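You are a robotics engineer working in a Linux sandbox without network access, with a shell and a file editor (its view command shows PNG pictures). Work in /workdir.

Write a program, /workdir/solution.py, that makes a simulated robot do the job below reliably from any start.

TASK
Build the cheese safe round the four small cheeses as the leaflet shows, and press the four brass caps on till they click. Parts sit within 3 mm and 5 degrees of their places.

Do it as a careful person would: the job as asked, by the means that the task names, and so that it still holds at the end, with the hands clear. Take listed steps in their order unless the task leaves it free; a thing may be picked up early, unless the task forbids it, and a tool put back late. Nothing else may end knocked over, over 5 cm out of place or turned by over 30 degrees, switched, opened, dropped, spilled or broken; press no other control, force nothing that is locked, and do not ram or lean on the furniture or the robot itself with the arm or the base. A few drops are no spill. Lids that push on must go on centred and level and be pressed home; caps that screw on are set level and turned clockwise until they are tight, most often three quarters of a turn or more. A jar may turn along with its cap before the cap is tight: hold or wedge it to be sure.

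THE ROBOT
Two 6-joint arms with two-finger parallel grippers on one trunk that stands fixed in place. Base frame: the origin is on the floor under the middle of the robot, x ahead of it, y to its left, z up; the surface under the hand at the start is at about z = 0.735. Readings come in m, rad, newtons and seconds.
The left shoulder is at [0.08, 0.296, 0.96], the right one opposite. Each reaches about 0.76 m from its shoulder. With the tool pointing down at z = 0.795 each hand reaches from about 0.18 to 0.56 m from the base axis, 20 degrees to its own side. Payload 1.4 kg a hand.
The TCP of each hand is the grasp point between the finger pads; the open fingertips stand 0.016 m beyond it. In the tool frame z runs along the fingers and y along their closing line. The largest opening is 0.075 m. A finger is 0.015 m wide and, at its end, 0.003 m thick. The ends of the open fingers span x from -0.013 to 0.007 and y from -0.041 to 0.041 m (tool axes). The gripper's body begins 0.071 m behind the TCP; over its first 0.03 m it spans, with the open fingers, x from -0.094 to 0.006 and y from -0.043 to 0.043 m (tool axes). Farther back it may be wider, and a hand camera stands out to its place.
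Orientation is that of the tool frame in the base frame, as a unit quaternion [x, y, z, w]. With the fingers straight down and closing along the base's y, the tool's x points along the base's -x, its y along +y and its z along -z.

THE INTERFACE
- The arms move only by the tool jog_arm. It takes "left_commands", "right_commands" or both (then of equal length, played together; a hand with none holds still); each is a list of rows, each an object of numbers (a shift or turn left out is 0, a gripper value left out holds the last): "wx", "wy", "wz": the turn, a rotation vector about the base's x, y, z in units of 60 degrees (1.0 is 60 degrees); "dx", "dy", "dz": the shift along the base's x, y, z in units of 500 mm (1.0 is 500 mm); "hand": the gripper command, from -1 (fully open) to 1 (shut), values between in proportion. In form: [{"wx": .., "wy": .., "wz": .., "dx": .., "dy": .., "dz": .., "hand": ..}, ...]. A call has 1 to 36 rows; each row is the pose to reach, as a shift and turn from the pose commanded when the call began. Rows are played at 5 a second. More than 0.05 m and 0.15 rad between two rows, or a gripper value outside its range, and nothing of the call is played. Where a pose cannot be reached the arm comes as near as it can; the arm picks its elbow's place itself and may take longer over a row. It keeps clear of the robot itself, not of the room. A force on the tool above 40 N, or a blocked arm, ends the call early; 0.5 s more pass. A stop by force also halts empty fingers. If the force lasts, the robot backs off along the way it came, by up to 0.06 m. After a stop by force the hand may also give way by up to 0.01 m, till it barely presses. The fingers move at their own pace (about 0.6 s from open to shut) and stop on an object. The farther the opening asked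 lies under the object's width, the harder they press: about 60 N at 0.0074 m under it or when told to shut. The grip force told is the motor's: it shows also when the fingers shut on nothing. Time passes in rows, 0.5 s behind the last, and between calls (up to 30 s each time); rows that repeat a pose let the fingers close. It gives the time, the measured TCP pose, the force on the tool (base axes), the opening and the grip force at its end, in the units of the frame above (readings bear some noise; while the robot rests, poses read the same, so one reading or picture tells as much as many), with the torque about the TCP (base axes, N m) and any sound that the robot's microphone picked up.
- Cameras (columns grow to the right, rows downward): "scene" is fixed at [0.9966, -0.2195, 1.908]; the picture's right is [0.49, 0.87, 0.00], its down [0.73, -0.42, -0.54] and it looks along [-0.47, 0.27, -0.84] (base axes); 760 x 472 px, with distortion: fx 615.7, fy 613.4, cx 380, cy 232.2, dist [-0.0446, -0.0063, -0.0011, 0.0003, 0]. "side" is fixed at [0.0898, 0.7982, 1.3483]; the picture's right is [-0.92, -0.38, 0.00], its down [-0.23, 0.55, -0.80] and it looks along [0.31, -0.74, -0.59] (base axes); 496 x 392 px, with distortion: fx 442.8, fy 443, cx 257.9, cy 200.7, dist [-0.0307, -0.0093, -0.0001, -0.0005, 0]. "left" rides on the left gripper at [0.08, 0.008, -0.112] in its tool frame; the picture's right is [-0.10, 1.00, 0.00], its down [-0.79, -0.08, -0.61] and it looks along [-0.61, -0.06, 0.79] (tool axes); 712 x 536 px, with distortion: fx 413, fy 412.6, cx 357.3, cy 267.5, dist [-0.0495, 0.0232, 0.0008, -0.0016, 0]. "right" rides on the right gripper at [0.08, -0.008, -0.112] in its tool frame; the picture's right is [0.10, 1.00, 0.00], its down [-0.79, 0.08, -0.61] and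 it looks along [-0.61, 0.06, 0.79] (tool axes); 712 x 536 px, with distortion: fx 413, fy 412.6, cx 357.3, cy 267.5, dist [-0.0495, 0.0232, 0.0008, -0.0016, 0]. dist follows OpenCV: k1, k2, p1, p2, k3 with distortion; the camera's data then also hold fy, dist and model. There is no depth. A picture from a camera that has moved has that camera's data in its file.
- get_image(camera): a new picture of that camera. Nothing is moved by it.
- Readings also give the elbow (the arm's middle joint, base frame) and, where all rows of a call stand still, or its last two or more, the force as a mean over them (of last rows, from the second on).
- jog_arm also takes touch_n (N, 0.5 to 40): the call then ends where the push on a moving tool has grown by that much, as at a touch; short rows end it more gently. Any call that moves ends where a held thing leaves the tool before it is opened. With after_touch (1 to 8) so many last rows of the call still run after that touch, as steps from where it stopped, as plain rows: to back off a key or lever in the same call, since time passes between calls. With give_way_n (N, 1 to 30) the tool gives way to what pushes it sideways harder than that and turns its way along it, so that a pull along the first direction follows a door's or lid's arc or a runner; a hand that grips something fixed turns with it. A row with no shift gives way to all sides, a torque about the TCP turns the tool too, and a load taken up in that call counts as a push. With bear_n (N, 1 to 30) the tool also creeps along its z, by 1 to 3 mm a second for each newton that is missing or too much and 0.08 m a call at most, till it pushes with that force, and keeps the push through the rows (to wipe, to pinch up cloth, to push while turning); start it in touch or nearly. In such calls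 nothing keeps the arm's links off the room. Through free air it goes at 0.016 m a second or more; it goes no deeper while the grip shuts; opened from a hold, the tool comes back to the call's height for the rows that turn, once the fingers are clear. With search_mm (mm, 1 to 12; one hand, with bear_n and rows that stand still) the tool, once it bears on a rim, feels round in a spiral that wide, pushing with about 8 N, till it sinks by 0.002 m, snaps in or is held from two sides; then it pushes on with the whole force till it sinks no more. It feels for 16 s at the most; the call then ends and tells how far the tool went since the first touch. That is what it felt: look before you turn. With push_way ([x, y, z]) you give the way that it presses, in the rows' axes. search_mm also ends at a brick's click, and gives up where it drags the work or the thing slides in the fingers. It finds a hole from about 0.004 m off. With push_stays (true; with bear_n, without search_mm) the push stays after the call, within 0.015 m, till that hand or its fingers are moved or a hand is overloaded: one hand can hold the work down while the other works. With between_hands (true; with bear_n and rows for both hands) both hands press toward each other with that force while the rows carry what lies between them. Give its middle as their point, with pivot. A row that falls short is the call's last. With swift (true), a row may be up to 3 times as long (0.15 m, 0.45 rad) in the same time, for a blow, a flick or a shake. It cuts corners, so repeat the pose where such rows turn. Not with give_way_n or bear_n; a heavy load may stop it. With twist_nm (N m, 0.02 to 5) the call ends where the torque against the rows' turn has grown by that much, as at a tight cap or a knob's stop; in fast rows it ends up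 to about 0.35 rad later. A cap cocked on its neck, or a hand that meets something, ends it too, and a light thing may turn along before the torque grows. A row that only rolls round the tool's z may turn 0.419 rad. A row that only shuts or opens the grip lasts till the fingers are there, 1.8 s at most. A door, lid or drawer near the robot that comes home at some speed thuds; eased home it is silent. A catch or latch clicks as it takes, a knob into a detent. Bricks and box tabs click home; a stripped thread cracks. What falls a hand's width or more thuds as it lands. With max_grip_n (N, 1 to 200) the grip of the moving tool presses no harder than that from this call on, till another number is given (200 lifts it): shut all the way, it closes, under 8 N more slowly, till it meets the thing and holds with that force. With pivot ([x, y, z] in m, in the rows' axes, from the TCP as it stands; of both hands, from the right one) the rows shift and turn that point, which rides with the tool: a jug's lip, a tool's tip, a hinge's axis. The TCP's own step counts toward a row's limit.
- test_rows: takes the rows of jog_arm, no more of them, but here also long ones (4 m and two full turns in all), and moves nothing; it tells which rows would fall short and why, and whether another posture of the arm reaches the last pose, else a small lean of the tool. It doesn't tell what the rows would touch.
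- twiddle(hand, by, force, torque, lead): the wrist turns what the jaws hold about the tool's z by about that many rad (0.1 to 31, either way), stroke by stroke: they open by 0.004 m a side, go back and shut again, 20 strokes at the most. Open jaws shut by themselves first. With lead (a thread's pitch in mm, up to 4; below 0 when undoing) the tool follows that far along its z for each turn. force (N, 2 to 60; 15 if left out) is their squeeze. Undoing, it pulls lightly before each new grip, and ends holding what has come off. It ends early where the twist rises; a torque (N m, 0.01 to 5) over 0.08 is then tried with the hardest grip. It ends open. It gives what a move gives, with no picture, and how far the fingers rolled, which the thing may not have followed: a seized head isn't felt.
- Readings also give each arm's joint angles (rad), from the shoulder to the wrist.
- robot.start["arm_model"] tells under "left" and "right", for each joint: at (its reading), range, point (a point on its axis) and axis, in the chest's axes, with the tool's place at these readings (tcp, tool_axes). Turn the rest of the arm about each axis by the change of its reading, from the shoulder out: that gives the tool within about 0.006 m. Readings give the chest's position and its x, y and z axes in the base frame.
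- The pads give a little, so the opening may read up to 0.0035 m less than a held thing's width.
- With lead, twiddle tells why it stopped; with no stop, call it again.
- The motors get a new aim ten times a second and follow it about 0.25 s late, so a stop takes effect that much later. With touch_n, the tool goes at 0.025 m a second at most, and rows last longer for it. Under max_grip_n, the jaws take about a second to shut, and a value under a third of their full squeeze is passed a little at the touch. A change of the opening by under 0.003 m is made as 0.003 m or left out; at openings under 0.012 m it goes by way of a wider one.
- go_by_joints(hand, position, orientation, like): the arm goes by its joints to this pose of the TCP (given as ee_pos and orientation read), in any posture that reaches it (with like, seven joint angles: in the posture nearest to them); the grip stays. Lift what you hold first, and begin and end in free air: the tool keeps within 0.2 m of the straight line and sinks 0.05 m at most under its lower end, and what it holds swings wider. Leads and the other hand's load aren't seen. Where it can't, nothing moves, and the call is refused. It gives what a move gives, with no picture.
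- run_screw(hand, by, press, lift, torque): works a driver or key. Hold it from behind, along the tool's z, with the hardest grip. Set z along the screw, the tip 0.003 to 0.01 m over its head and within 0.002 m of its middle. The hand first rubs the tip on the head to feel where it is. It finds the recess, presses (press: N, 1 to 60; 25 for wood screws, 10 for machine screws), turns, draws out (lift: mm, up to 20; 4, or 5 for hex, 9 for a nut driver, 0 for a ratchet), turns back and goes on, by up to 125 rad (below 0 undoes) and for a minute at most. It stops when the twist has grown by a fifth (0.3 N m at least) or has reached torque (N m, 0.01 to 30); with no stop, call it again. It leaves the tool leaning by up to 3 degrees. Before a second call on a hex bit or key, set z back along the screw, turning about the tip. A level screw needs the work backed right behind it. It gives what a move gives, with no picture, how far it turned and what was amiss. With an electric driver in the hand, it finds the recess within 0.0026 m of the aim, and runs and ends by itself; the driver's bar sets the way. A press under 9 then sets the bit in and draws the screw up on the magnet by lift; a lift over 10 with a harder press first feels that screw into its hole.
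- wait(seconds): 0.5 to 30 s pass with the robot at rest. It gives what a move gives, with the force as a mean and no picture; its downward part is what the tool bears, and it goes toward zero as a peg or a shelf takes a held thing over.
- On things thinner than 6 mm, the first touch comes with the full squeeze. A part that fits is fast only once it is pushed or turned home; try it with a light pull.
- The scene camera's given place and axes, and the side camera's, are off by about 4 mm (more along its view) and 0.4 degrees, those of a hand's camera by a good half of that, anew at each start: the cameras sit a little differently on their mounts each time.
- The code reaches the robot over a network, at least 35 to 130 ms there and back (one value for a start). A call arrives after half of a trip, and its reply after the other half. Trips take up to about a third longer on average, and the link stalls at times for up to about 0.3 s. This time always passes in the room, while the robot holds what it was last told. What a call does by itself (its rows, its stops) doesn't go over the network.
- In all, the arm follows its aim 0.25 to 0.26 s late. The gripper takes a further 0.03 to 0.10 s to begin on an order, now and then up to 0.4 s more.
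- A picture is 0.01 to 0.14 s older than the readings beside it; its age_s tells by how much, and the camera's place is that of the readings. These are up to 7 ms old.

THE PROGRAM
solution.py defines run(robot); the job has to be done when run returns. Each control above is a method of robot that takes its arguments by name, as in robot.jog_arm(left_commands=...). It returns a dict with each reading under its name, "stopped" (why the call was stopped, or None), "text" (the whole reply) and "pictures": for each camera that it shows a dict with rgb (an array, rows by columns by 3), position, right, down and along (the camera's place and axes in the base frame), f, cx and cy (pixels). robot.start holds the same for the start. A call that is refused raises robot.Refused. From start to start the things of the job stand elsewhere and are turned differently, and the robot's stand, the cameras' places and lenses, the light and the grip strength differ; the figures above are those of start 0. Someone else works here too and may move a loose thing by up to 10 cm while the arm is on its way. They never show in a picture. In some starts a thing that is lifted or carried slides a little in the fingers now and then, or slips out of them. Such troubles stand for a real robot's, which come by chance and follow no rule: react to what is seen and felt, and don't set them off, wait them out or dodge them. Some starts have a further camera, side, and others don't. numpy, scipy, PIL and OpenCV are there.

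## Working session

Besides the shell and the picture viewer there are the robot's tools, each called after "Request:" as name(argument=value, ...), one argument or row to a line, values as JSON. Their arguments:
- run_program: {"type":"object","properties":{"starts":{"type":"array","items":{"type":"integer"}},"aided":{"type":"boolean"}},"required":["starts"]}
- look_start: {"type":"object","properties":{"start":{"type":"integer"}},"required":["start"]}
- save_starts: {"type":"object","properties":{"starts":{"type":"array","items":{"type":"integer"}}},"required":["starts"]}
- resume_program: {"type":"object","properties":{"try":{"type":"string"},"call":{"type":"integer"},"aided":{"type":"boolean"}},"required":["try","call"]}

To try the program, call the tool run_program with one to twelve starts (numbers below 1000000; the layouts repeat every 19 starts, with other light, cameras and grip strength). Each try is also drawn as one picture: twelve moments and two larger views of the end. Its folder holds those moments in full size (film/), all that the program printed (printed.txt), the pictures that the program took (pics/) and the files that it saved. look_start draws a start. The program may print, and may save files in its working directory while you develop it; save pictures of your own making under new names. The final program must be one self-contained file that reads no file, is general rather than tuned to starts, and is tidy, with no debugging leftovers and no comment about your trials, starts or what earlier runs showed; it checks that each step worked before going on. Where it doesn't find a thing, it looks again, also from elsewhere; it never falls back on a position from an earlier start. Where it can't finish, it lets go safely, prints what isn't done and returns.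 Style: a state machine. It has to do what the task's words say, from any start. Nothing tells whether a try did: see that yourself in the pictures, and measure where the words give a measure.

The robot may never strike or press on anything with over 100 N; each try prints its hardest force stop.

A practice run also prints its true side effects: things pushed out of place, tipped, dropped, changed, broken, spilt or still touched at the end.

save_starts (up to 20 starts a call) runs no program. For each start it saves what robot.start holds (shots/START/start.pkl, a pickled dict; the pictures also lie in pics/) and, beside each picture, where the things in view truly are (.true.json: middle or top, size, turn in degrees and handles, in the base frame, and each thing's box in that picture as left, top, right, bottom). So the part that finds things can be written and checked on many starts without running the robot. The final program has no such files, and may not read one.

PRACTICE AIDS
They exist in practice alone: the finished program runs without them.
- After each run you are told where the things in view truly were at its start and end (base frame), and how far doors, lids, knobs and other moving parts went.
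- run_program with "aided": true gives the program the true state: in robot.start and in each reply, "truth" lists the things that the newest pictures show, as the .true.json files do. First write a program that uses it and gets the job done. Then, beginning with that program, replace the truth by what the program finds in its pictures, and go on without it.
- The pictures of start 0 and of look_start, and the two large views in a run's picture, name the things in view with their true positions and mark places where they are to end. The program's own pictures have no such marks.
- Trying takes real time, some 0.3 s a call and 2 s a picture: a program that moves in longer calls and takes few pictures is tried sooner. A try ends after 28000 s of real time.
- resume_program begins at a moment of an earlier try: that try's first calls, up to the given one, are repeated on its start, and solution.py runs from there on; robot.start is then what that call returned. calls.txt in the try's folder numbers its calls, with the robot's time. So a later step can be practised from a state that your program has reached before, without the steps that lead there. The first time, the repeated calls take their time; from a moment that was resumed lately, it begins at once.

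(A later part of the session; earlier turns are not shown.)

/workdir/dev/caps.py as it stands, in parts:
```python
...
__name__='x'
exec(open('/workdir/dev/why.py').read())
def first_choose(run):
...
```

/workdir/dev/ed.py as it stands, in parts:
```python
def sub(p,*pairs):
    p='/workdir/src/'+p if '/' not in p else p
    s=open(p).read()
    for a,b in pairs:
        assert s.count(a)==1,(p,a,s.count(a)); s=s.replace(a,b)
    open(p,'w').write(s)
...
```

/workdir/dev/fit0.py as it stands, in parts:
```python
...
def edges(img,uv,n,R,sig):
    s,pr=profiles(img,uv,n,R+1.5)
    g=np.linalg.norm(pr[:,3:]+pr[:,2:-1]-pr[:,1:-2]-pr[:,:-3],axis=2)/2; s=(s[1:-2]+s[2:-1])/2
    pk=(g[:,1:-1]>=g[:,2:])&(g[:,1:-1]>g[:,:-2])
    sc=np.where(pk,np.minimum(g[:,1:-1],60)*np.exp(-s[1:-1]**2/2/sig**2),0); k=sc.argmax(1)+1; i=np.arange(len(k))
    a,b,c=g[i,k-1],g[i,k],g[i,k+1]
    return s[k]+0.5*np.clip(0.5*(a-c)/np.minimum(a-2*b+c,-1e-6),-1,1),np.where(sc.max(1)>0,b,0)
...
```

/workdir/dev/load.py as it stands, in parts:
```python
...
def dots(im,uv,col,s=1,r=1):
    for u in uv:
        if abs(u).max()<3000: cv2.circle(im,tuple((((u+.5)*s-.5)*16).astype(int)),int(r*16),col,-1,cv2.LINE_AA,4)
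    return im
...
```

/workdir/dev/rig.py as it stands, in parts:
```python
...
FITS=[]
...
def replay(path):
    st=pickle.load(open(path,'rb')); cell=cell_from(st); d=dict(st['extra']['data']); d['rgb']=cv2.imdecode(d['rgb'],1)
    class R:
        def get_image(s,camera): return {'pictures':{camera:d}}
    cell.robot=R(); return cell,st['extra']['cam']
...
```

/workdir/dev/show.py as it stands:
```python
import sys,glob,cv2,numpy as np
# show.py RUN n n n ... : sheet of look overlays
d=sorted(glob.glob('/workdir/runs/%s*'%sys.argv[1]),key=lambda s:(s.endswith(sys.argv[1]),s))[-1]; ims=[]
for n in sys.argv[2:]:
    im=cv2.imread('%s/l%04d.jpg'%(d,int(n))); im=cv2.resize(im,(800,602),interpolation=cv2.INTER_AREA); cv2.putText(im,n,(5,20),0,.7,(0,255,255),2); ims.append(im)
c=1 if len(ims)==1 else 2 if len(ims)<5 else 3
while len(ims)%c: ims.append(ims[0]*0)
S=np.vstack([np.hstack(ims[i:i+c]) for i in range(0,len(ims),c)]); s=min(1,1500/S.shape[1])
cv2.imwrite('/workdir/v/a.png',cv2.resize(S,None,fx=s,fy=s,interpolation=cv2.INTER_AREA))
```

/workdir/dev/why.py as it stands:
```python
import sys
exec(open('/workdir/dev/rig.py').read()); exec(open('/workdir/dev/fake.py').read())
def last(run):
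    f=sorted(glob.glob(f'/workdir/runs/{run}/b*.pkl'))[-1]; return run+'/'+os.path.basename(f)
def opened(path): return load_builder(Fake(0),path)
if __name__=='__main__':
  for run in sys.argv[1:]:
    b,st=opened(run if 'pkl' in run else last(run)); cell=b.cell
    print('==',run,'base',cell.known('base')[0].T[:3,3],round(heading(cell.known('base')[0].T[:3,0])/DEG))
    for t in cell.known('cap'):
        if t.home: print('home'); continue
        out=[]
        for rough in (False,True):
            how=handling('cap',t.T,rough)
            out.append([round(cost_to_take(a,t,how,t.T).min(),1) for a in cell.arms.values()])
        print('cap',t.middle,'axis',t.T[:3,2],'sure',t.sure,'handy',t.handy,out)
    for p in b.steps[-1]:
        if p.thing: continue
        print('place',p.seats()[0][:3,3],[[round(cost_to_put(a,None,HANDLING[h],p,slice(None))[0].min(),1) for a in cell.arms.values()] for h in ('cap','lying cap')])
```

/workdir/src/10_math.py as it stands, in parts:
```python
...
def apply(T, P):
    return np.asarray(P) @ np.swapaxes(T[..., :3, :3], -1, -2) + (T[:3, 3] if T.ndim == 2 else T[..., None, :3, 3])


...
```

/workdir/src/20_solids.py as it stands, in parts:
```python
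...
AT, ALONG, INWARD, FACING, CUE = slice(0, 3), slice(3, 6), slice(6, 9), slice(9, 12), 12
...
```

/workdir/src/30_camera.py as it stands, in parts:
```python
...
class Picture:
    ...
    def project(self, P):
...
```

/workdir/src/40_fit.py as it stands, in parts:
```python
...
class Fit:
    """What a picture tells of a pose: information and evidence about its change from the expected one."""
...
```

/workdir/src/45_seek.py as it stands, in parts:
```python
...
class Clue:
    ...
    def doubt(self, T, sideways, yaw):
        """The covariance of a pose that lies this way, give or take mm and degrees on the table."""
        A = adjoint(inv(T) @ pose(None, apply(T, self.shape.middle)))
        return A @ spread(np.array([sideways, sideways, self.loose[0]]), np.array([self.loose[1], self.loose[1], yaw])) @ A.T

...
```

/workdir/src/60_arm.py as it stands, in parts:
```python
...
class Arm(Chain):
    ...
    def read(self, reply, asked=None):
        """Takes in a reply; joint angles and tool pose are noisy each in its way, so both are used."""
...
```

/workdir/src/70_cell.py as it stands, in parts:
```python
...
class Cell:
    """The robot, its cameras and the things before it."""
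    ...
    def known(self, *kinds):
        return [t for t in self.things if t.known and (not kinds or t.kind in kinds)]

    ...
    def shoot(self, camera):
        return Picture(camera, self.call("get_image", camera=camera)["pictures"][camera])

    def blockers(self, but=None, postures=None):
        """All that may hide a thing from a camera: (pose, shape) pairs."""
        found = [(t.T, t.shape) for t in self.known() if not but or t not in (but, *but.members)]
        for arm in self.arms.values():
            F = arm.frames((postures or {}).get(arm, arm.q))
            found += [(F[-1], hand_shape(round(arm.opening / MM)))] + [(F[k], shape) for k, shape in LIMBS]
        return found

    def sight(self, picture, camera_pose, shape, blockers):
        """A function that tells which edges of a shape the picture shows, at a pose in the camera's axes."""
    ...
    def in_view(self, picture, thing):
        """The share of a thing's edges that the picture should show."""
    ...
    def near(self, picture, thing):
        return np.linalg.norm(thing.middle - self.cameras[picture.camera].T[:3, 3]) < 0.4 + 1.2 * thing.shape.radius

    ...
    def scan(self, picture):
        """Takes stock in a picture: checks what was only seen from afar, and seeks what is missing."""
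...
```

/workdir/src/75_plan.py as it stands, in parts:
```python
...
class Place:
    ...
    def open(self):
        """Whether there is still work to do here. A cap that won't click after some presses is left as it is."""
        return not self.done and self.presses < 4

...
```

View /workdir/v/a.png

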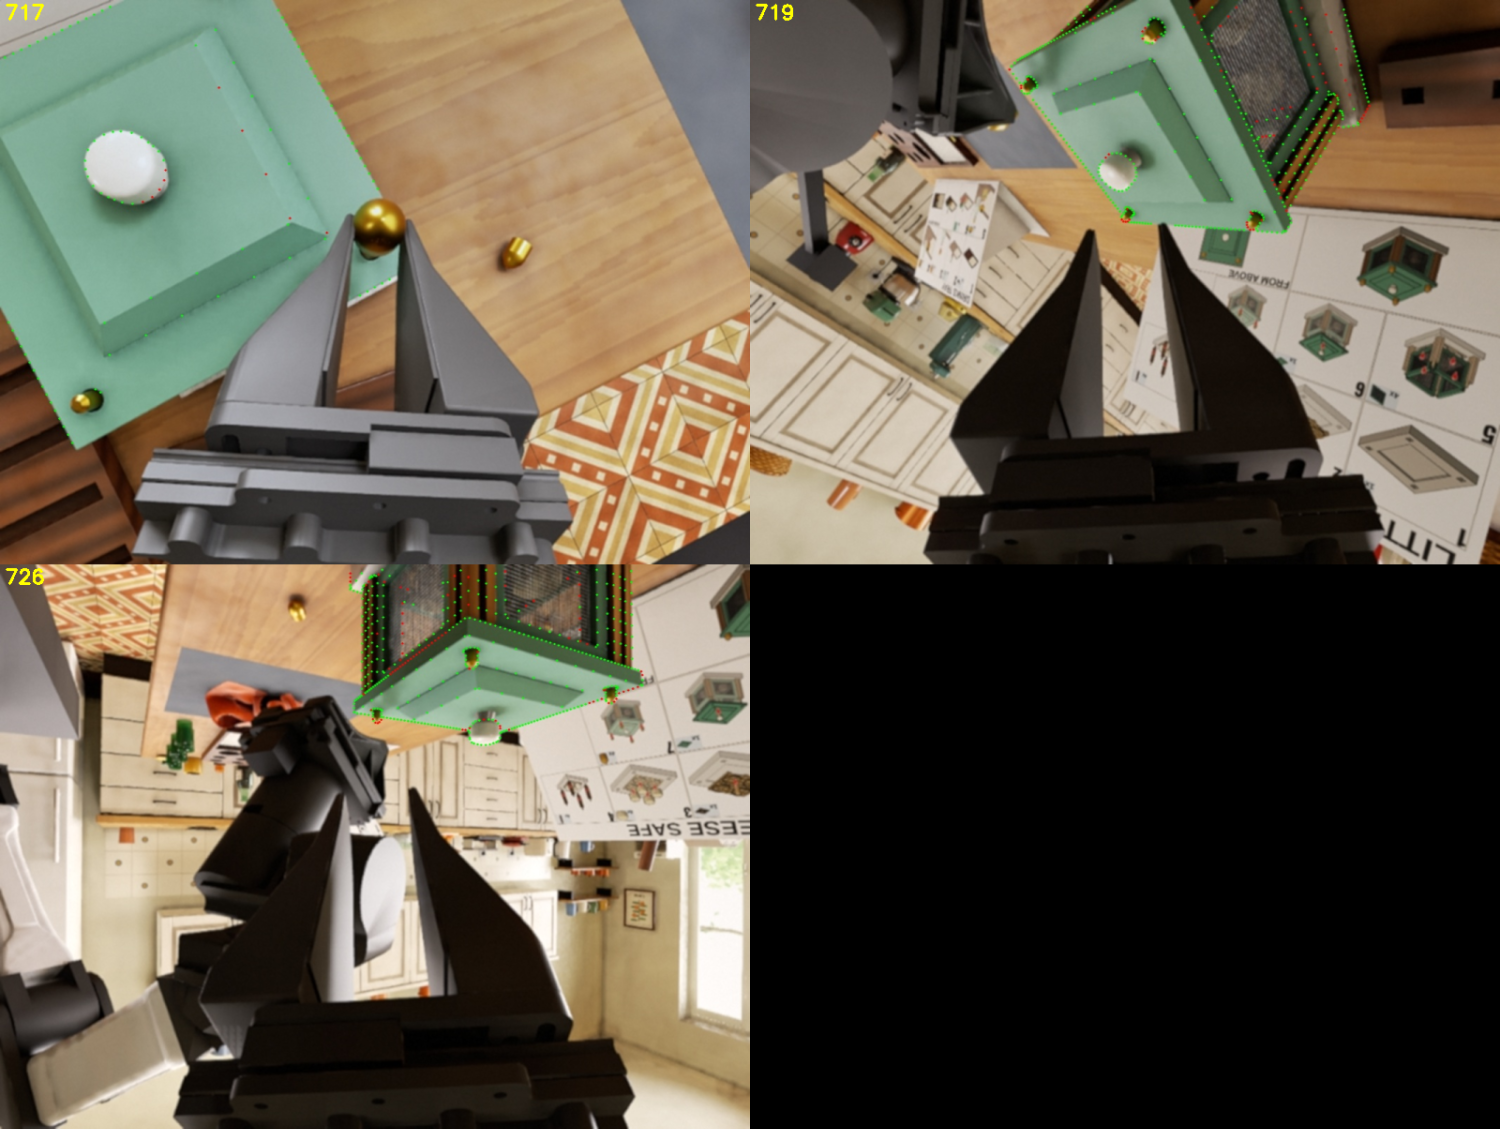

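```bash
cd /workdir; sed -n 1,168p src/20_solids.py | grep -v '^$' | sed -n 28,125p; sed -n 1,107p src/40_fit.py | grep -v '^$' | sed -n 45,100p
```

```text
# An edge sample is one row: its place, the edge's direction, the way into the face that it bounds,
# that face's normal (zero for an outline that is seen from all round) and the cue that it shows in.
AT, ALONG, INWARD, FACING, CUE = slice(0, 3), slice(3, 6), slice(6, 9), slice(9, 12), 12
WHITE, GREEN, LIGHT, BRASS, DARK, ANY, GLOSSY = range(7)       # glossy: green, unless glare washes it out
def samples(P, along, inward, facing, cue):
    P = np.atleast_2d(P)
    parts = [np.broadcast_to(v, P.shape) for v in (P, unit(along), unit(inward), facing)]
    return np.c_[np.hstack(parts), np.full(len(P), cue)]
def line(a, b, inward, facing, cue, pitch=5.0):
    """Samples along a straight edge, given in mm."""
    a, b = np.array(a, float), np.array(b, float)
    length = np.linalg.norm(b - a)
    end = min(0.25, 2.0 / length)
    t = np.linspace(end, 1 - end, max(2, int(length / pitch)))[:, None]
    return samples((a + (b - a) * t) * MM, b - a, inward, facing, cue)
CORNERS = np.array([(1, 1), (-1, 1), (-1, -1), (1, -1)])
def oblong(half_x, half_y, z, cue, at=(0, 0), hole=False, pitch=5.0):
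    """Samples round a level rectangle that faces up, or round a hole in such a face."""
    K = np.c_[CORNERS * (half_x, half_y) + at, np.full(4, z)]
    return np.vstack([line(a, b, np.cross(UP, b - a) * (-1 if hole else 1), UP, cue, pitch)
                      for a, b in zip(K, np.roll(K, -1, 0))])
def circle(radius, z, cue, at=(0, 0), hole=False, count=16, facing=UP):
    a = (np.arange(count) + 0.5) * 2 * np.pi / count
    out = np.c_[np.cos(a), np.sin(a), 0 * a]
    return samples((out * radius + (*at, z)) * MM, np.cross(UP, out), out if hole else -out, facing, cue)
def rim(solid, eye, cue, pitch=4.0):
    """Samples along the outline that a convex body shows to an eye."""
    view = unit(solid.middle - eye)
    across = unit(np.cross(view, np.eye(3)[np.abs(view).argmin()]))
    rays = solid.corners - eye
    flat = rays @ np.c_[across, np.cross(view, across)] / np.maximum(rays @ view, 1e-3)[:, None]
    K = solid.corners[cv2.convexHull((flat * 1000).astype(np.float32), returnPoints=False).ravel()]
    sides = np.roll(K, -1, 0) - K
    ends = np.r_[0, np.cumsum(np.linalg.norm(sides, axis=1))]
    s = np.linspace(0, ends[-1], max(24, int(ends[-1] / (pitch * MM))), endpoint=False) + 0.7 * MM
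    k = np.minimum(np.searchsorted(ends, s, side="right") - 1, len(K) - 1)
    P = K[k] + unit(sides[k]) * (s - ends[k])[:, None]
    return samples(P, sides[k], solid.middle - P, (0, 0, 0), cue)
class Shape:
    """A part's look: solids that take up room and hide things, fixed edges, and bodies seen by their outline.
    An edge shows in green only where none of the painted solids lies behind it."""
    def __init__(self, solids, edges=(), rims=(), rough=0.0, painted=()):
        self.solids, self.rims, self.rough, self.painted = solids, rims, rough * MM, painted
        self.edges = np.vstack([np.zeros((0, 13)), *edges])
        corners = np.vstack([s.corners for s in solids])
        self.low, self.high = corners.min(0), corners.max(0)
        self.middle, self.radius = (self.low + self.high) / 2, np.linalg.norm(self.high - self.low) / 2
    def hides(self, eye, P, margin):
        return np.any([s.hides(eye, P, margin) for s in self.solids], 0)
    def seen_from(self, eye):
        """The edges that an eye, given in the part's axes, could see if nothing else were there."""
        facing = self.edges[:, FACING]
        front = ((unit(eye - self.edges[:, AT]) * facing).sum(1) > 0.12) | ~facing.any(1)
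        def backed(E, solids):
            behind = eye + (E[:, AT] - 0.5 * MM * E[:, INWARD] - eye) * 3
            return np.any([np.zeros(len(E), bool)] + [s.hides(eye, behind, 0) for s in solids], 0)
        E = np.vstack([self.edges[front]] + [rim(solid, eye, cue) for solid, cue in self.rims])
        E[backed(E, self.painted), CUE] = ANY
        return E[~self.hides(eye, E[:, AT], -0.3 * MM)]
    def gap(self, P, far):
        """How far points lie outside; beyond far, a rough answer is enough."""
        gap = np.linalg.norm(np.maximum(np.maximum(self.low - P, P - self.high), 0), axis=-1)
        near = gap < far
        if near.any():
            exact = np.min([s.gap(P[near]) for s in self.solids], 0)
            gap[near] = np.where(gap[near] > 0, np.maximum(gap[near], exact), exact)
        return gap
    def balls(self):
        """Points all over its surface, as balls of no size."""
        grids = [np.linspace(a, b, int((b - a) / 0.012) + 2) for a, b in zip(self.low, self.high)]
        P = np.array(list(itertools.product(*grids)))
        gap = self.gap(P, 1)
        P = np.vstack([P[(gap < 1e-4) & (gap > -0.006)]] + [s.corners[::1 + len(s.corners) // 24] for s in self.solids])
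        return np.c_[P, np.zeros(len(P))]
def placed(T, balls):
    P = apply(T, balls[:, :3])
    return np.concatenate([P, np.broadcast_to(balls[:, 3:], P.shape[:-1] + (1,))], -1)
def clearance(balls, obstacles, far=0.04):
    """For each set of balls, the least gap to the (pose, shape) obstacles, told up to far."""
    P, radius = balls[..., :3], balls[..., 3]
    low, high = (P - radius[..., None]).min(1), (P + radius[..., None]).max(1)
    least = np.full(len(balls), far)
    for T, shape in obstacles:
        middle, half = apply(T, shape.middle), np.abs(T[:3, :3]) @ (shape.high - shape.low) / 2 + far
        near = np.all((low < middle + half) & (high > middle - half), 1)
        if near.any():
            gap = shape.gap(apply(inv(T), P[near]), far + radius[near]) - radius[near]
            least[near] = np.minimum(least[near], gap.min(1))
    return least
def hidden(blockers, P, margin=1.5 * MM):
    """Which points, given in a camera's axes, lie behind a blocker; each comes with the camera's pose in its axes."""
    out = np.zeros(len(P), bool)
    rays, ranges = unit(P), np.linalg.norm(P, axis=1)
    for T, shape in blockers:
        middle = apply(inv(T), shape.middle)
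        nearest = rays * np.clip(rays @ middle, 0, ranges)[:, None]
        near = ~out & (np.linalg.norm(nearest - middle, axis=1) < shape.radius + margin)
def find_edges(picture, outline, reach):
    """For each sample: the distance to the likeliest edge along its normal, and how clear that edge is."""
    s = np.arange(-np.ceil(reach) - 2, np.ceil(reach) + 2.1, 0.5)
    path = outline.uv + s[:, None, None] * outline.normal
    beside = np.c_[-outline.normal[:, 1], outline.normal[:, 0]]
    colour = sum(pick(picture.rgb, path + beside * k) for k in (-1.0, 0.0, 1.0)) / 3
    change = np.linalg.norm(colour[3:] + colour[2:-1] - colour[1:-2] - colour[:-3], axis=2) / 2
    middle, s = (path[1:-2] + path[2:-1]) / 2, (s[1:-2] + s[2:-1]) / 2
    clear = contrast(picture.cues(0), outline.cue, middle + 1.5 * outline.normal, middle - 1.5 * outline.normal)
    clear = np.maximum(clear, np.minimum(change / 25, 0.7 * (outline.cue == ANY) + 0.45 * (outline.cue == GLOSSY)))
    peak = np.zeros(change.shape, bool)
    peak[1:-1] = (change[1:-1] >= change[2:]) & (change[1:-1] > change[:-2]) & (change[1:-1] > 3)
    merit = peak * clear * np.sqrt(np.minimum(change, 30)) * np.exp(-(s[:, None] / reach) ** 2)
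    k, i = np.clip(merit.argmax(0), 1, len(s) - 2), np.arange(len(outline.uv))
    a, b, c = change[k - 1, i], change[k, i], change[k + 1, i]
    offset = s[k] + 0.5 * np.clip(0.5 * (a - c) / np.minimum(a - 2 * b + c, -1e-6), -1, 1)
    return offset, np.where(merit[k, i] > 0, np.clip((clear[k, i] - 0.1) / 0.5, 0, 1), 0)
class Fit:
    """What a picture tells of a pose: information and evidence about its change from the expected one."""
    def __init__(self, picture, visible, expected, cov, rng, rough=0.0):
        self.T, self.share, self.count, self.surprise = expected, 0.0, 0, 0.0
        edges = visible(expected)
        if len(edges) < 8:
            return
        root = np.linalg.cholesky(cov + np.eye(6) * 1e-14)
        T = search_pose(picture, edges, expected, root, rng)
        prior, glare = np.linalg.inv(cov + np.eye(6) * 1e-14), 0.0
        blur = np.hypot(1, rough * picture.focal[0] / np.linalg.norm(T[:3, 3]))
        for turn, reach in enumerate(np.array([2, 1, 0.5, 0]) + 1.5 * blur):
            if turn < 2:
                edges = visible(T)
                if len(edges) < 8:
                    return
            outline = Outline(picture, edges, T)
            offset, clear = find_edges(picture, outline, reach)
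            now = pose_step(inv(expected) @ T)
            wanted = offset + outline.slope @ now
            for _ in range(4):
                weight = clear / (1 + ((wanted - outline.slope @ now - glare) / (0.4 * reach)) ** 2) ** 2
                weight /= (0.35 * blur) ** 2 * (3 + weight.sum() / 25)       # neighbouring samples share their errors
                common = weight / (weight.sum() + (0.3 * blur) ** -2)        # all edges may show a little too far out or in
                pull = (outline.slope - common @ outline.slope) * weight[:, None]
                self.information, self.evidence = pull.T @ outline.slope, pull.T @ wanted
                now = np.linalg.solve(prior + self.information, self.evidence)
                glare = common @ (wanted - outline.slope @ now)
            T = expected @ step_pose(now)
        self.T, self.edges = T, edges
        self.miss, self.glare = wanted - outline.slope @ now - glare, glare
        self.found = (clear > 0.3) & (np.abs(self.miss) < blur)
        self.count, self.share = len(edges), self.found @ outline.weigh(root)[1]
        self.surprise, self.misfit = now @ prior @ now, np.where(self.found, np.abs(self.miss) / blur, 1).mean()
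```

```bash
cd /workdir; grep -n -B9 -A22 "left the tool" runs/026_start22/log.txt | grep -v "look " | cut -c1-200; for r in runs/026_*; do grep -h "in hand" $r/log.txt | awk -v r=$r '{gsub(/[\[\]]/," "); m=0; for(i=4;i<=9;i++){v=$i<0?-$i:$i; if(v>m)m=v}; if(m>3.5) print r,$0}'; done | cut -c1-120
```

```text
584-[482]    offset [-0.88 -0.16 -0.32  0.11 -0.01 -0.06] ERR 0.1 -0.3 0.2 yaw -0.1 tilt 0.1/0.0
585-[482] == choose
586-[482] move roof right 0.5 [ 0.4  -0.31  0.74] [0.48 0.05 0.87] Place tilt 30 30 [ 0.  0. 41.] 0.0
587-[482] == reach
589-[485] reach True True 0.0 0.0
590-[485] == grasp
592-[489] grasp miss [-0.45 -0.39 -0.11] opening 25.2 53.6
593:[490] TROUBLE stopped in row 6 (right hand): the held thing left the tool; the commanded pose is now the measured one
594-[490] == recover
595-[492] == survey
597-[494]   found roof [ 0.4  -0.31  0.76] 1.41
598-[494] == survey
599-[494] == choose
600-[494] move roof right 0.7 [ 0.4  -0.31  0.74] [0.48 0.05 0.87] Place tilt 30 30 [ 0.  0. 41.] 0.0
601-[494] == reach
603-[497] reach True True 0.1 0.1
604-[497] == grasp
606-[501] grasp miss [-0.27  0.46 -0.37] opening 24.6 54.0
608-[503] in hand [-0.67 -0.02 -0.42 -0.11 -0.01  0.11]
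609-[503] == carry
611-[506]    offset [-1.24 -3.35 53.74 -0.46 -0.27 -0.66] ERR 0.7 -1.2 2.2 yaw 0.3 tilt 0.5/1.0
613-[509]    offset [-1.58  0.18 31.91  0.41  0.53 -0.39] ERR 0.6 -1.0 0.4 yaw -0.4 tilt 0.7/0.0
615-[510]    offset [-1.58  0.18 31.91  0.41  0.53 -0.39] ERR 0.7 -1.0 0.4 yaw -0.4 tilt 0.7/0.0
runs/026_start22  339  in hand   0.05  0.24  3.83  0.27 -0.33 -0.19 
runs/026_start23  536  in hand  -0.39 -0.03 16.33 -0.32 -0.12 -0.11 
runs/026_start25  243  in hand  1.32 0.31 4.2  0.97 0.29 0.07 
runs/026_start25  453  in hand   5.4  -0.07 10.81 -0.91  1.16 -0.79 
runs/026_start25  634  in hand  -0.18 -0.18 -3.73 -0.18 -0.11 -0.05 
runs/026_start32  262  in hand    1.55   0.23  -0.89  -0.82 -10.73   1.07 
runs/026_start32  467  in hand   0.55 -0.64  3.99 -0.33 -0.54  0.59 
runs/026_start34  194  in hand  -3.8   0.04  0.92 -0.12  5.67 -0.65 
runs/026_start35  633  in hand  -1.26  0.45  2.48  0.63  9.3   0.19 
runs/026_start35  684  in hand   2.79 -0.11  8.26 -2.69  0.87  0.25 
runs/026_start36  261  in hand   0.97 -0.2  11.47  1.22 -0.62  0.08 
runs/026_start36  293  in hand  -1.16  0.05 12.21  0.69 -0.53 -0.13 
```

```bash
cd /workdir; grep -n "cap \[ *0.5[0-9] *0.4\|move cap\|TROUBLE" runs/026_start32/log.txt | cut -c1-120; grep -n "cap \[ *0.5[0-9] *-0.3" runs/026_start22/log.txt | cut -c1-60 | tr '\n' ';'
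```

```text
57:[26]   again cap [0.56 0.49 0.74]
58:[26]   found cap [0.56 0.45 0.74] 0.88
61:[28]   again cap [0.56 0.45 0.74]
64:[30]   found cap [0.57 0.46 0.74] 1.01
375:[309] TROUBLE the post did not go down
677:[542] TROUBLE the panel did not go down
700:[562] TROUBLE the panel rests on a post
876:[712] move cap left 6.0 [0.58 0.47 0.74] [0.63 0.1  0.88] Place tilt 42 50 [-11.79  -1.43  14.79] 0.005
879:[715]   again cap [0.57 0.46 0.74]
898:[727] move cap left 3.2 [ 0.33 -0.18  0.74] [0.5  0.14 0.88] Place tilt 13 85 [-11.92  -1.86   9.78] 0.005
945:[774] move cap right 5.0 [ 0.47 -0.09  0.74] [ 0.59 -0.03  0.88] Place tilt 34 60 [-12.42   1.62  13.5 ] 0.005
954:[784] TROUBLE missed the cap
957:[786] move cap right 5.6 [ 0.47 -0.09  0.74] [ 0.56 -0.25  0.74] Station tilt 0 0 [-9.  0.  9.] 0.001
964:[789] move cap right 3.0 [ 0.43 -0.15  0.74] [0.46 0.01 0.88] Place tilt 25 70 [-11.95   1.76  12.08] 0.005
976:[794] move cap right 2.9 [ 0.43 -0.15  0.74] [0.46 0.01 0.88] Place tilt 34 55 [-7.52  0.   14.16] 0.005
770:[654]   found cap [ 0.53 -0.33  0.74] 1.34;776:[657]   again cap [ 0.54 -0.33  0.74];777:[657]   found cap [ 0.53 -0.33  0.75] 0.81;781:[659]   again cap [ 0.53 -0.33  0.75];782:[659]   found cap [ 0.54 -0.33  0.74] 1.11;785:[661]   again cap [ 0.54 -0.33  0.74];786:[661]   found cap [ 0.54 -0.33  0.74] 1.05;789:[663]   again cap [ 0.54 -0.33  0.74];790:[663]   found cap [ 0.53 -0.33  0.74] 1.31;796:[666]   again cap [ 0.53 -0.33  0.74];797:[666]   found cap [ 0.53 -0.33  0.74] 1.06;801:[668]   again cap [ 0.53 -0.33  0.74];802:[668]   found cap [ 0.53 -0.33  0.74] 1.02;805:[670]   again cap [ 0.53 -0.33  0.74];806:[670]   found cap [ 0.54 -0.33  0.74] 1.04;809:[672]   again cap [ 0.54 -0.33  0.74];810:[672]   found cap [ 0.53 -0.33  0.74] 1.1;813:[674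]   again cap [ 0.53 -0.33  0.74];814:[674]   found cap [ 0.53 -0.33  0.74] 1.11;817:[676]   again cap [ 0.53 -0.33  0.74];818:[676]   found cap [ 0.53 -0.33  0.74] 1.17;824:[679]   again cap [ 0.53 -0.33  0.74];828:[681]   found cap [ 0.54 -0.33  0.74] 1.1;834:[683]   again cap [ 0.53 -0.33  0.74];835:[683]   found cap [ 0.53 -0.33  0.74] 1.12;839:[685]   again cap [ 0.53 -0.33  0.74];842:[687]   found cap [ 0.53 -0.33  0.74] 1.22;848:[689]   again cap [ 0.53 -0.33  0.74];849:[689]   found cap [ 0.53 -0.33  0.74] 1.23;
```

```bash
cd /workdir; python3 dev/show.py 026_start32 30 715 782 784; cp v/a.png v/b.png; python3 dev/show.py 026_start22 657 661 666 681; sed -n 945,965p runs/026_start32/log.txt | cut -c1-200; sed -n 772,800p runs/026_start22/log.txt | grep -v "look\|==" | cut -c1-120
```

```text
[774] move cap right 5.0 [ 0.47 -0.09  0.74] [ 0.59 -0.03  0.88] Place tilt 34 60 [-12.42   1.62  13.5 ] 0.005
[774] == reach
[778] look right 0.0s 
[778]   again cap [ 0.47 -0.08  0.74]
[778]   found cap [ 0.47 -0.08  0.74] 1.29
[778] reach True True 2.4 2.6
[778] == grasp
[780] look right 0.1s !cap1 n24 s0.00 x0 d0.0,0.0,0.0 r0.0 | !cap1 n24 s0.00 x0 d0.0,0.0,0.0 r0.0 | !cap1 n24 s0.00 x0 d0.0,0.0,0.0 r0.0 | !cap1 n24 s0.00 x0 d0.0,0.0,0.0 r0.0
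[784] grasp miss [-0.28 -2.16  0.71] opening 0.0 44.4
[784] TROUBLE missed the cap
[784] == recover
[786] == choose
[786] move cap right 5.6 [ 0.47 -0.09  0.74] [ 0.56 -0.25  0.74] Station tilt 0 0 [-9.  0.  9.] 0.001
[786] == reach
[789] look right 0.1s base0 n178 s0.68 x10 d3.0,1.6,1.5 r0.4
[789]   again cap [ 0.47 -0.08  0.74]
[789]   found cap [ 0.42 -0.16  0.74] 1.15
[789] reach True True 86.0 150.0
[789] == choose
[789] move cap right 3.0 [ 0.43 -0.15  0.74] [0.46 0.01 0.88] Place tilt 25 70 [-11.95   1.76  12.08] 0.005
[789] == reach
[654] move cap right 4.7 [ 0.54 -0.32  0.74] [ 0.55 -0.02  0.88] Place tilt 37 55 [-12.16   1.53  14.16] 0.005
[657]   again cap [ 0.54 -0.33  0.74]
[657]   found cap [ 0.53 -0.33  0.75] 0.81
[657] reach True False 2.2 0.9
[659]   again cap [ 0.53 -0.33  0.75]
[659]   found cap [ 0.54 -0.33  0.74] 1.11
[661]   again cap [ 0.54 -0.33  0.74]
[661]   found cap [ 0.54 -0.33  0.74] 1.05
[663]   again cap [ 0.54 -0.33  0.74]
[663]   found cap [ 0.53 -0.33  0.74] 1.31
[663] move cap right 4.7 [ 0.54 -0.32  0.74] [ 0.55 -0.02  0.88] Place tilt 36 55 [-12.16   1.53  14.16] 0.005
[666]   again cap [ 0.53 -0.33  0.74]
[666]   found cap [ 0.53 -0.33  0.74] 1.06
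[666] reach True False 0.4 4.8[ WARN:0@0.024] global loadsave.cpp:275 findDecoder imread_('/workdir/runs/026_start32/l0782.jpg'): can't open/read file: check file path/integrity
Traceback (most recent call last):
  File "/workdir/dev/show.py", line 5, in <module>
    im=cv2.imread('%s/l%04d.jpg'%(d,int(n))); im=cv2.resize(im,(800,602),interpolation=cv2.INTER_AREA); cv2.putText(im,n,(5,20),0,.7,(0,255,255),2); ims.append(im)
                                                 ~~~~~~~~~~^^^^^^^^^^^^^^^^^^^^^^^^^^^^^^^^^^^^^^^^^^^
cv2.error: OpenCV(4.12.0) /io/opencv/modules/imgproc/src/resize.cpp:4208: error: (-215:Assertion failed) !ssize.empty() in function 'resize'
```

View /workdir/v/a.png

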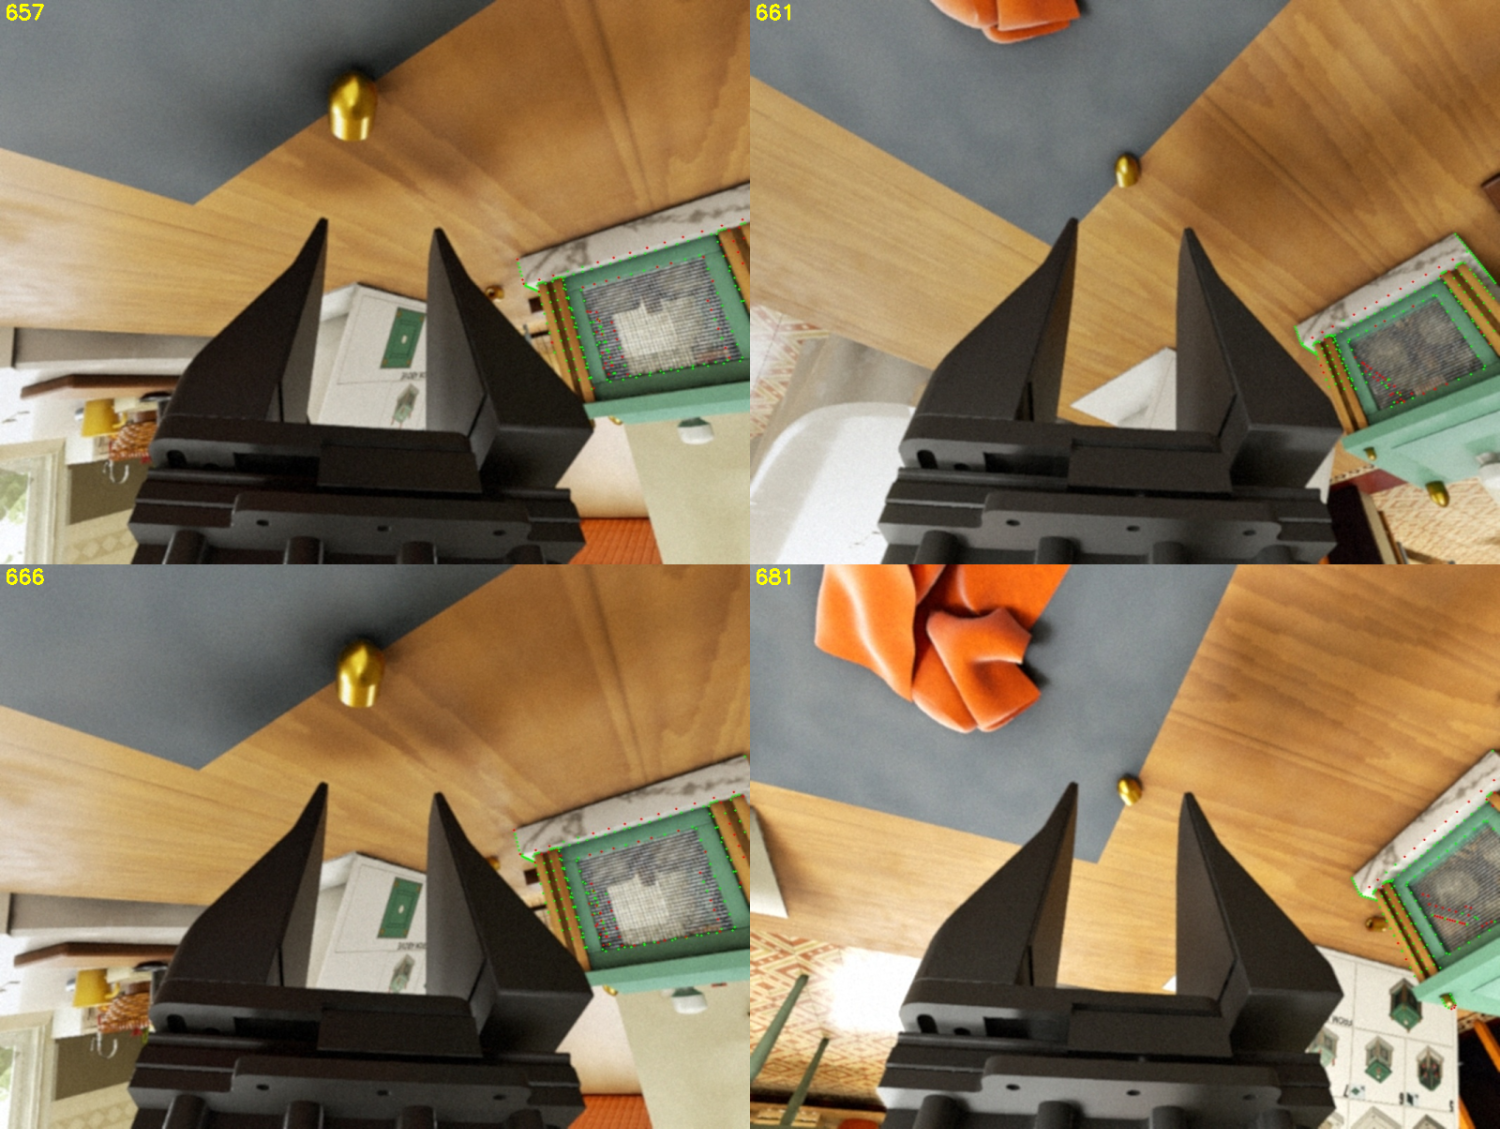

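```bash
cd /workdir; grep -v '^$' src/30_camera.py | sed -n 1,200p | sed -n 22,75p; grep -v '^$' src/40_fit.py | sed -n 1,44p; cat > dev/capfit.py <<'E'
import sys,re
__name__='x'
exec(open('/workdir/dev/why.py').read())
log=lambda *a:0
def cases(pat='026_*'):
    for run in sorted(glob.glob('/workdir/runs/'+pat)):
        L=open(run+'/log.txt').read(); ns=sorted({int(n) for n in re.findall(r'\[(\d+)\]   (?:again|found) cap',L)}-{0})
        for n in ns:
            if os.path.exists(f'{run}/s{n:04d}.pkl') and re.search(r'\[%d\] look (left|right)'%n,L): yield run,n
def finds(path):
    "all cap finds in a picture: (pic, fit, merit, T)"
    global note
    cell,cam=replay(path); pic=cell.shoot(cam); out=[]; notes=[]
    note=lambda *a:notes.append(a); old=Cell.take_in
    def take(c,p,t,clue,T):
        eye=c.cameras[p.camera]; old(c,p,t,clue,T)
        if t.kind=='cap': out.append((pic,Fit(p,c.sight(p,eye.T,clue.shape,c.blockers(t)),inv(eye.T)@T,clue.doubt(T,2,2),c.rng),t.sure,T))
    Cell.take_in=take
    for t in cell.known('cap'):
        if not t.home and cell.in_view(pic,t)>.6 and cell.near(pic,t): t.sure=False
    cell.scan(pic); Cell.take_in=old; FITS.clear(); return out
def tile(pic,f,text,S=200):
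    uv=pic.project(apply(f.T,f.edges[:,AT])); c=uv.mean(0); r=max(np.abs(uv-c).max()*1.5,12); s=S/2/r
    M=np.array([[s,0,S/2-s*c[0]],[0,s,S/2-s*c[1]]]); im=cv2.warpAffine(pic.rgb.astype(np.uint8),M,(S,S),flags=cv2.INTER_CUBIC); u=uv*s+M[:,2]
    dots(im,u[f.found],(0,255,0),1,1.5); dots(im,u[~f.found],(255,0,0),1,1.5); cv2.putText(im,text,(2,12),0,.42,(255,255,255),1); return im
def grid(ims,c=8,path='/workdir/v/a.png'):
    while len(ims)%c: ims.append(ims[0]*0)
    cv2.imwrite(path,np.vstack([np.hstack(ims[i:i+c]) for i in range(0,len(ims),c)])[:,:,::-1])
E
cat > /tmp/a.py <<'E'
exec(open('/workdir/dev/capfit.py').read())
R=[]
for run,n in cases():
    for pic,f,sure,T in finds(f'{run}/s{n:04d}.pkl'):
        if f.count: R.append((f.share,np.linalg.norm(f.T[:3,3]),tile(pic,f,'%s/%d s%.2f d%.0f'%(run[-2:],n,f.share,100*np.linalg.norm(f.T[:3,3])))))
pickle.dump(R,open('/tmp/R.pkl','wb')); print(len(R),np.percentile([r[0] for r in R],[5,15,25,50,75]))
R=sorted([r for r in R if r[1]<.42],key=lambda r:r[0]); grid([r[2] for r in R[:64:2]])
E
python3 - <<'E'
exec(open('/workdir/dev/ed.py').read())
sub('20_solids.py',('max(24, int(ends','max(36, int(ends'))
E
OMP_NUM_THREADS=1 python3 /tmp/a.py
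```

```text
        return bent * self.focal + self.centre
    def rays(self, uv):
        K = np.array([[self.focal[0], 0, self.centre[0]], [0, self.focal[1], self.centre[1]], [0, 0, 1]])
        xy = cv2.undistortPoints(np.asarray(uv, float).reshape(-1, 1, 2), K, self.dist).reshape(-1, 2)
        return np.c_[xy, np.ones(len(xy))]
    def shows(self, P, border=4):
        uv = self.project(P)
        return (P[..., 2] > 0.02) & np.all((uv > border) & (uv < self.size - 1 - border), -1)
    def cues(self, blur):
        """Maps in which a part stands out by about one from what is round it."""
        if blur not in self.maps:
            if blur == 0:
                r, g, b = cv2.split(np.log(cv2.GaussianBlur(self.rgb, (0, 0), 0.7) + 12))
                light, green = (r + g + b) / 3, (g - r) / 0.3
                self.maps[0] = np.stack([b / 0.45, green, light / 0.25, (0.3 * r + 0.7 * g - b) / 0.35,
                                         -light / 0.5, light / 0.2, green])
            else:
                self.maps[blur] = np.stack([cv2.GaussianBlur(m, (0, 0), blur) for m in self.cues(0)])
        return self.maps[blur]
    def tints(self):
        """Maps, from 0 to 1, of how well each pixel has the kit's colours."""
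        def above(x, width):
            return np.clip(0.5 + x / width, 0, 1)
        def blurred(image, width):
            return cv2.GaussianBlur(image, (0, 0), width)
        r, g, b = cv2.split(np.log(blurred(self.rgb, 0.7) + 12))
        red, yellow, light = r - g, g - b, (r + g + b) / 3
        grain = blurred(np.abs(light - blurred(light, 2)), 2.5)
        return np.stack([above(0.17 - red, 0.1) * above(red + 0.1, 0.08) * above(0.33 - yellow, 0.14) * above(light - 4.85, 0.5),
                         above(-0.1 - red, 0.1) * above(yellow + 0.03, 0.1),
                         above(yellow - 0.72, 0.3) * above(0.58 - red, 0.2),
                         above(4.4 - light, 0.5) * above(red - 0.15, 0.2),
                         above(grain - 0.06, 0.08) * blurred(above(yellow - 0.25, 0.2) * above(0.35 - red, 0.1), 2)])
def pick(image, uv):
    uv = uv.astype(np.float32)
    return cv2.remap(image, uv[..., 0], uv[..., 1], cv2.INTER_LINEAR, borderMode=cv2.BORDER_REPLICATE)
def contrast(maps, cue, inside, outside):
    """How well the cue maps step down from the inside points to the outside ones; edges run along axis 1."""
    step = np.zeros(inside.shape[:2], np.float32)
    for c in np.unique(cue):
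        own = cue == c
        d = pick(maps[c], inside[:, own]) - pick(maps[c], outside[:, own])
        step[:, own] = np.abs(d) * 0.7 if c == ANY else d
    return np.clip(step, -0.4, 1)
# ---------------------------------------------------------------- fitting a shape to a picture
class Outline:
    """Edge samples of a shape at a pose T in the camera's axes, as they fall in the picture."""
    def __init__(self, picture, edges, T):
        self.edges, self.cue = edges, edges[:, CUE].astype(int)
        P = apply(T, edges[:, AT])
        self.uv = picture.project(P)
        along = unit(picture.project(P + 1e-4 * edges[:, ALONG] @ T[:3, :3].T) - self.uv)
        normal = np.c_[-along[:, 1], along[:, 0]]
        inward = picture.project(P + 1e-4 * edges[:, INWARD] @ T[:3, :3].T) - self.uv
        self.normal = normal * np.where((normal * inward).sum(1) < 0, -1, 1)[:, None]
        n = self.normal * picture.focal / P[:, 2:]
        pull = np.c_[n, -(n * P[:, :2]).sum(1) / P[:, 2]] @ T[:3, :3]
        self.slope = np.c_[pull, np.cross(edges[:, AT], pull)]      # pixels along the normal per change of pose
    def weigh(self, root):
        """For a doubt of root times its transpose: how each sample moves with it, and how much each should count.
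        The few samples that alone fix some direction count for more."""
        slope = self.slope @ root
        say = (slope @ np.linalg.inv(slope.T @ slope + np.eye(6) * len(slope) * 0.05) * slope).sum(1) + 1e-9
        return slope, 0.4 / len(say) + 0.6 * say / say.sum()
def search_pose(picture, edges, T, root, rng):
    """Coarse to fine random search for the pose, among those that the doubt allows, whose edges show best."""
    edges = edges[::max(1, len(edges) // 130)]
    outline = Outline(picture, edges, T)
    slope, weight = outline.weigh(root)
    gram = slope.T @ (slope * weight[:, None])
    reach = np.sqrt(np.trace(gram))
    if reach < 1.2:
        return T
    levels = [w for w in (12, 8, 5, 3, 2, 1.5) if w <= max(1.5, 0.6 * reach)]
    z = np.vstack([np.zeros((1, 6)), rng.normal(size=(int(np.clip(120 * reach, 300, 1800)), 6)) * 1.25])
    for width in levels + [1.5]:
        d = z @ root.T
        R = T[:3, :3] @ Rotation.from_rotvec(d[:, 3:]).as_matrix()
        P = edges[:, AT] @ R.transpose(0, 2, 1) + apply(T, d[:, :3])[:, None]
        uv = picture.project(P.astype(np.float32))
        step = contrast(picture.cues(width / 2 if width > 2 else 0), outline.cue,
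                        uv + outline.normal * width, uv - outline.normal * width)
        step[np.any((uv < 1) | (uv > picture.size - 2), -1)] = 0.15
        order = np.argsort(0.006 * (z ** 2).sum(1) - step @ weight)
        best = z[order[:24]]
        jitter = np.linalg.cholesky(np.linalg.inv(gram * (3.0 / width) ** 2 + np.eye(6) * 3))
        z = np.vstack([best, np.repeat(best, 18, 0) + rng.normal(size=(24 * 18, 6)) @ jitter.T])
    return T @ step_pose(root @ best[0])
175 [0.63 0.7  0.74 0.82 0.91]
```

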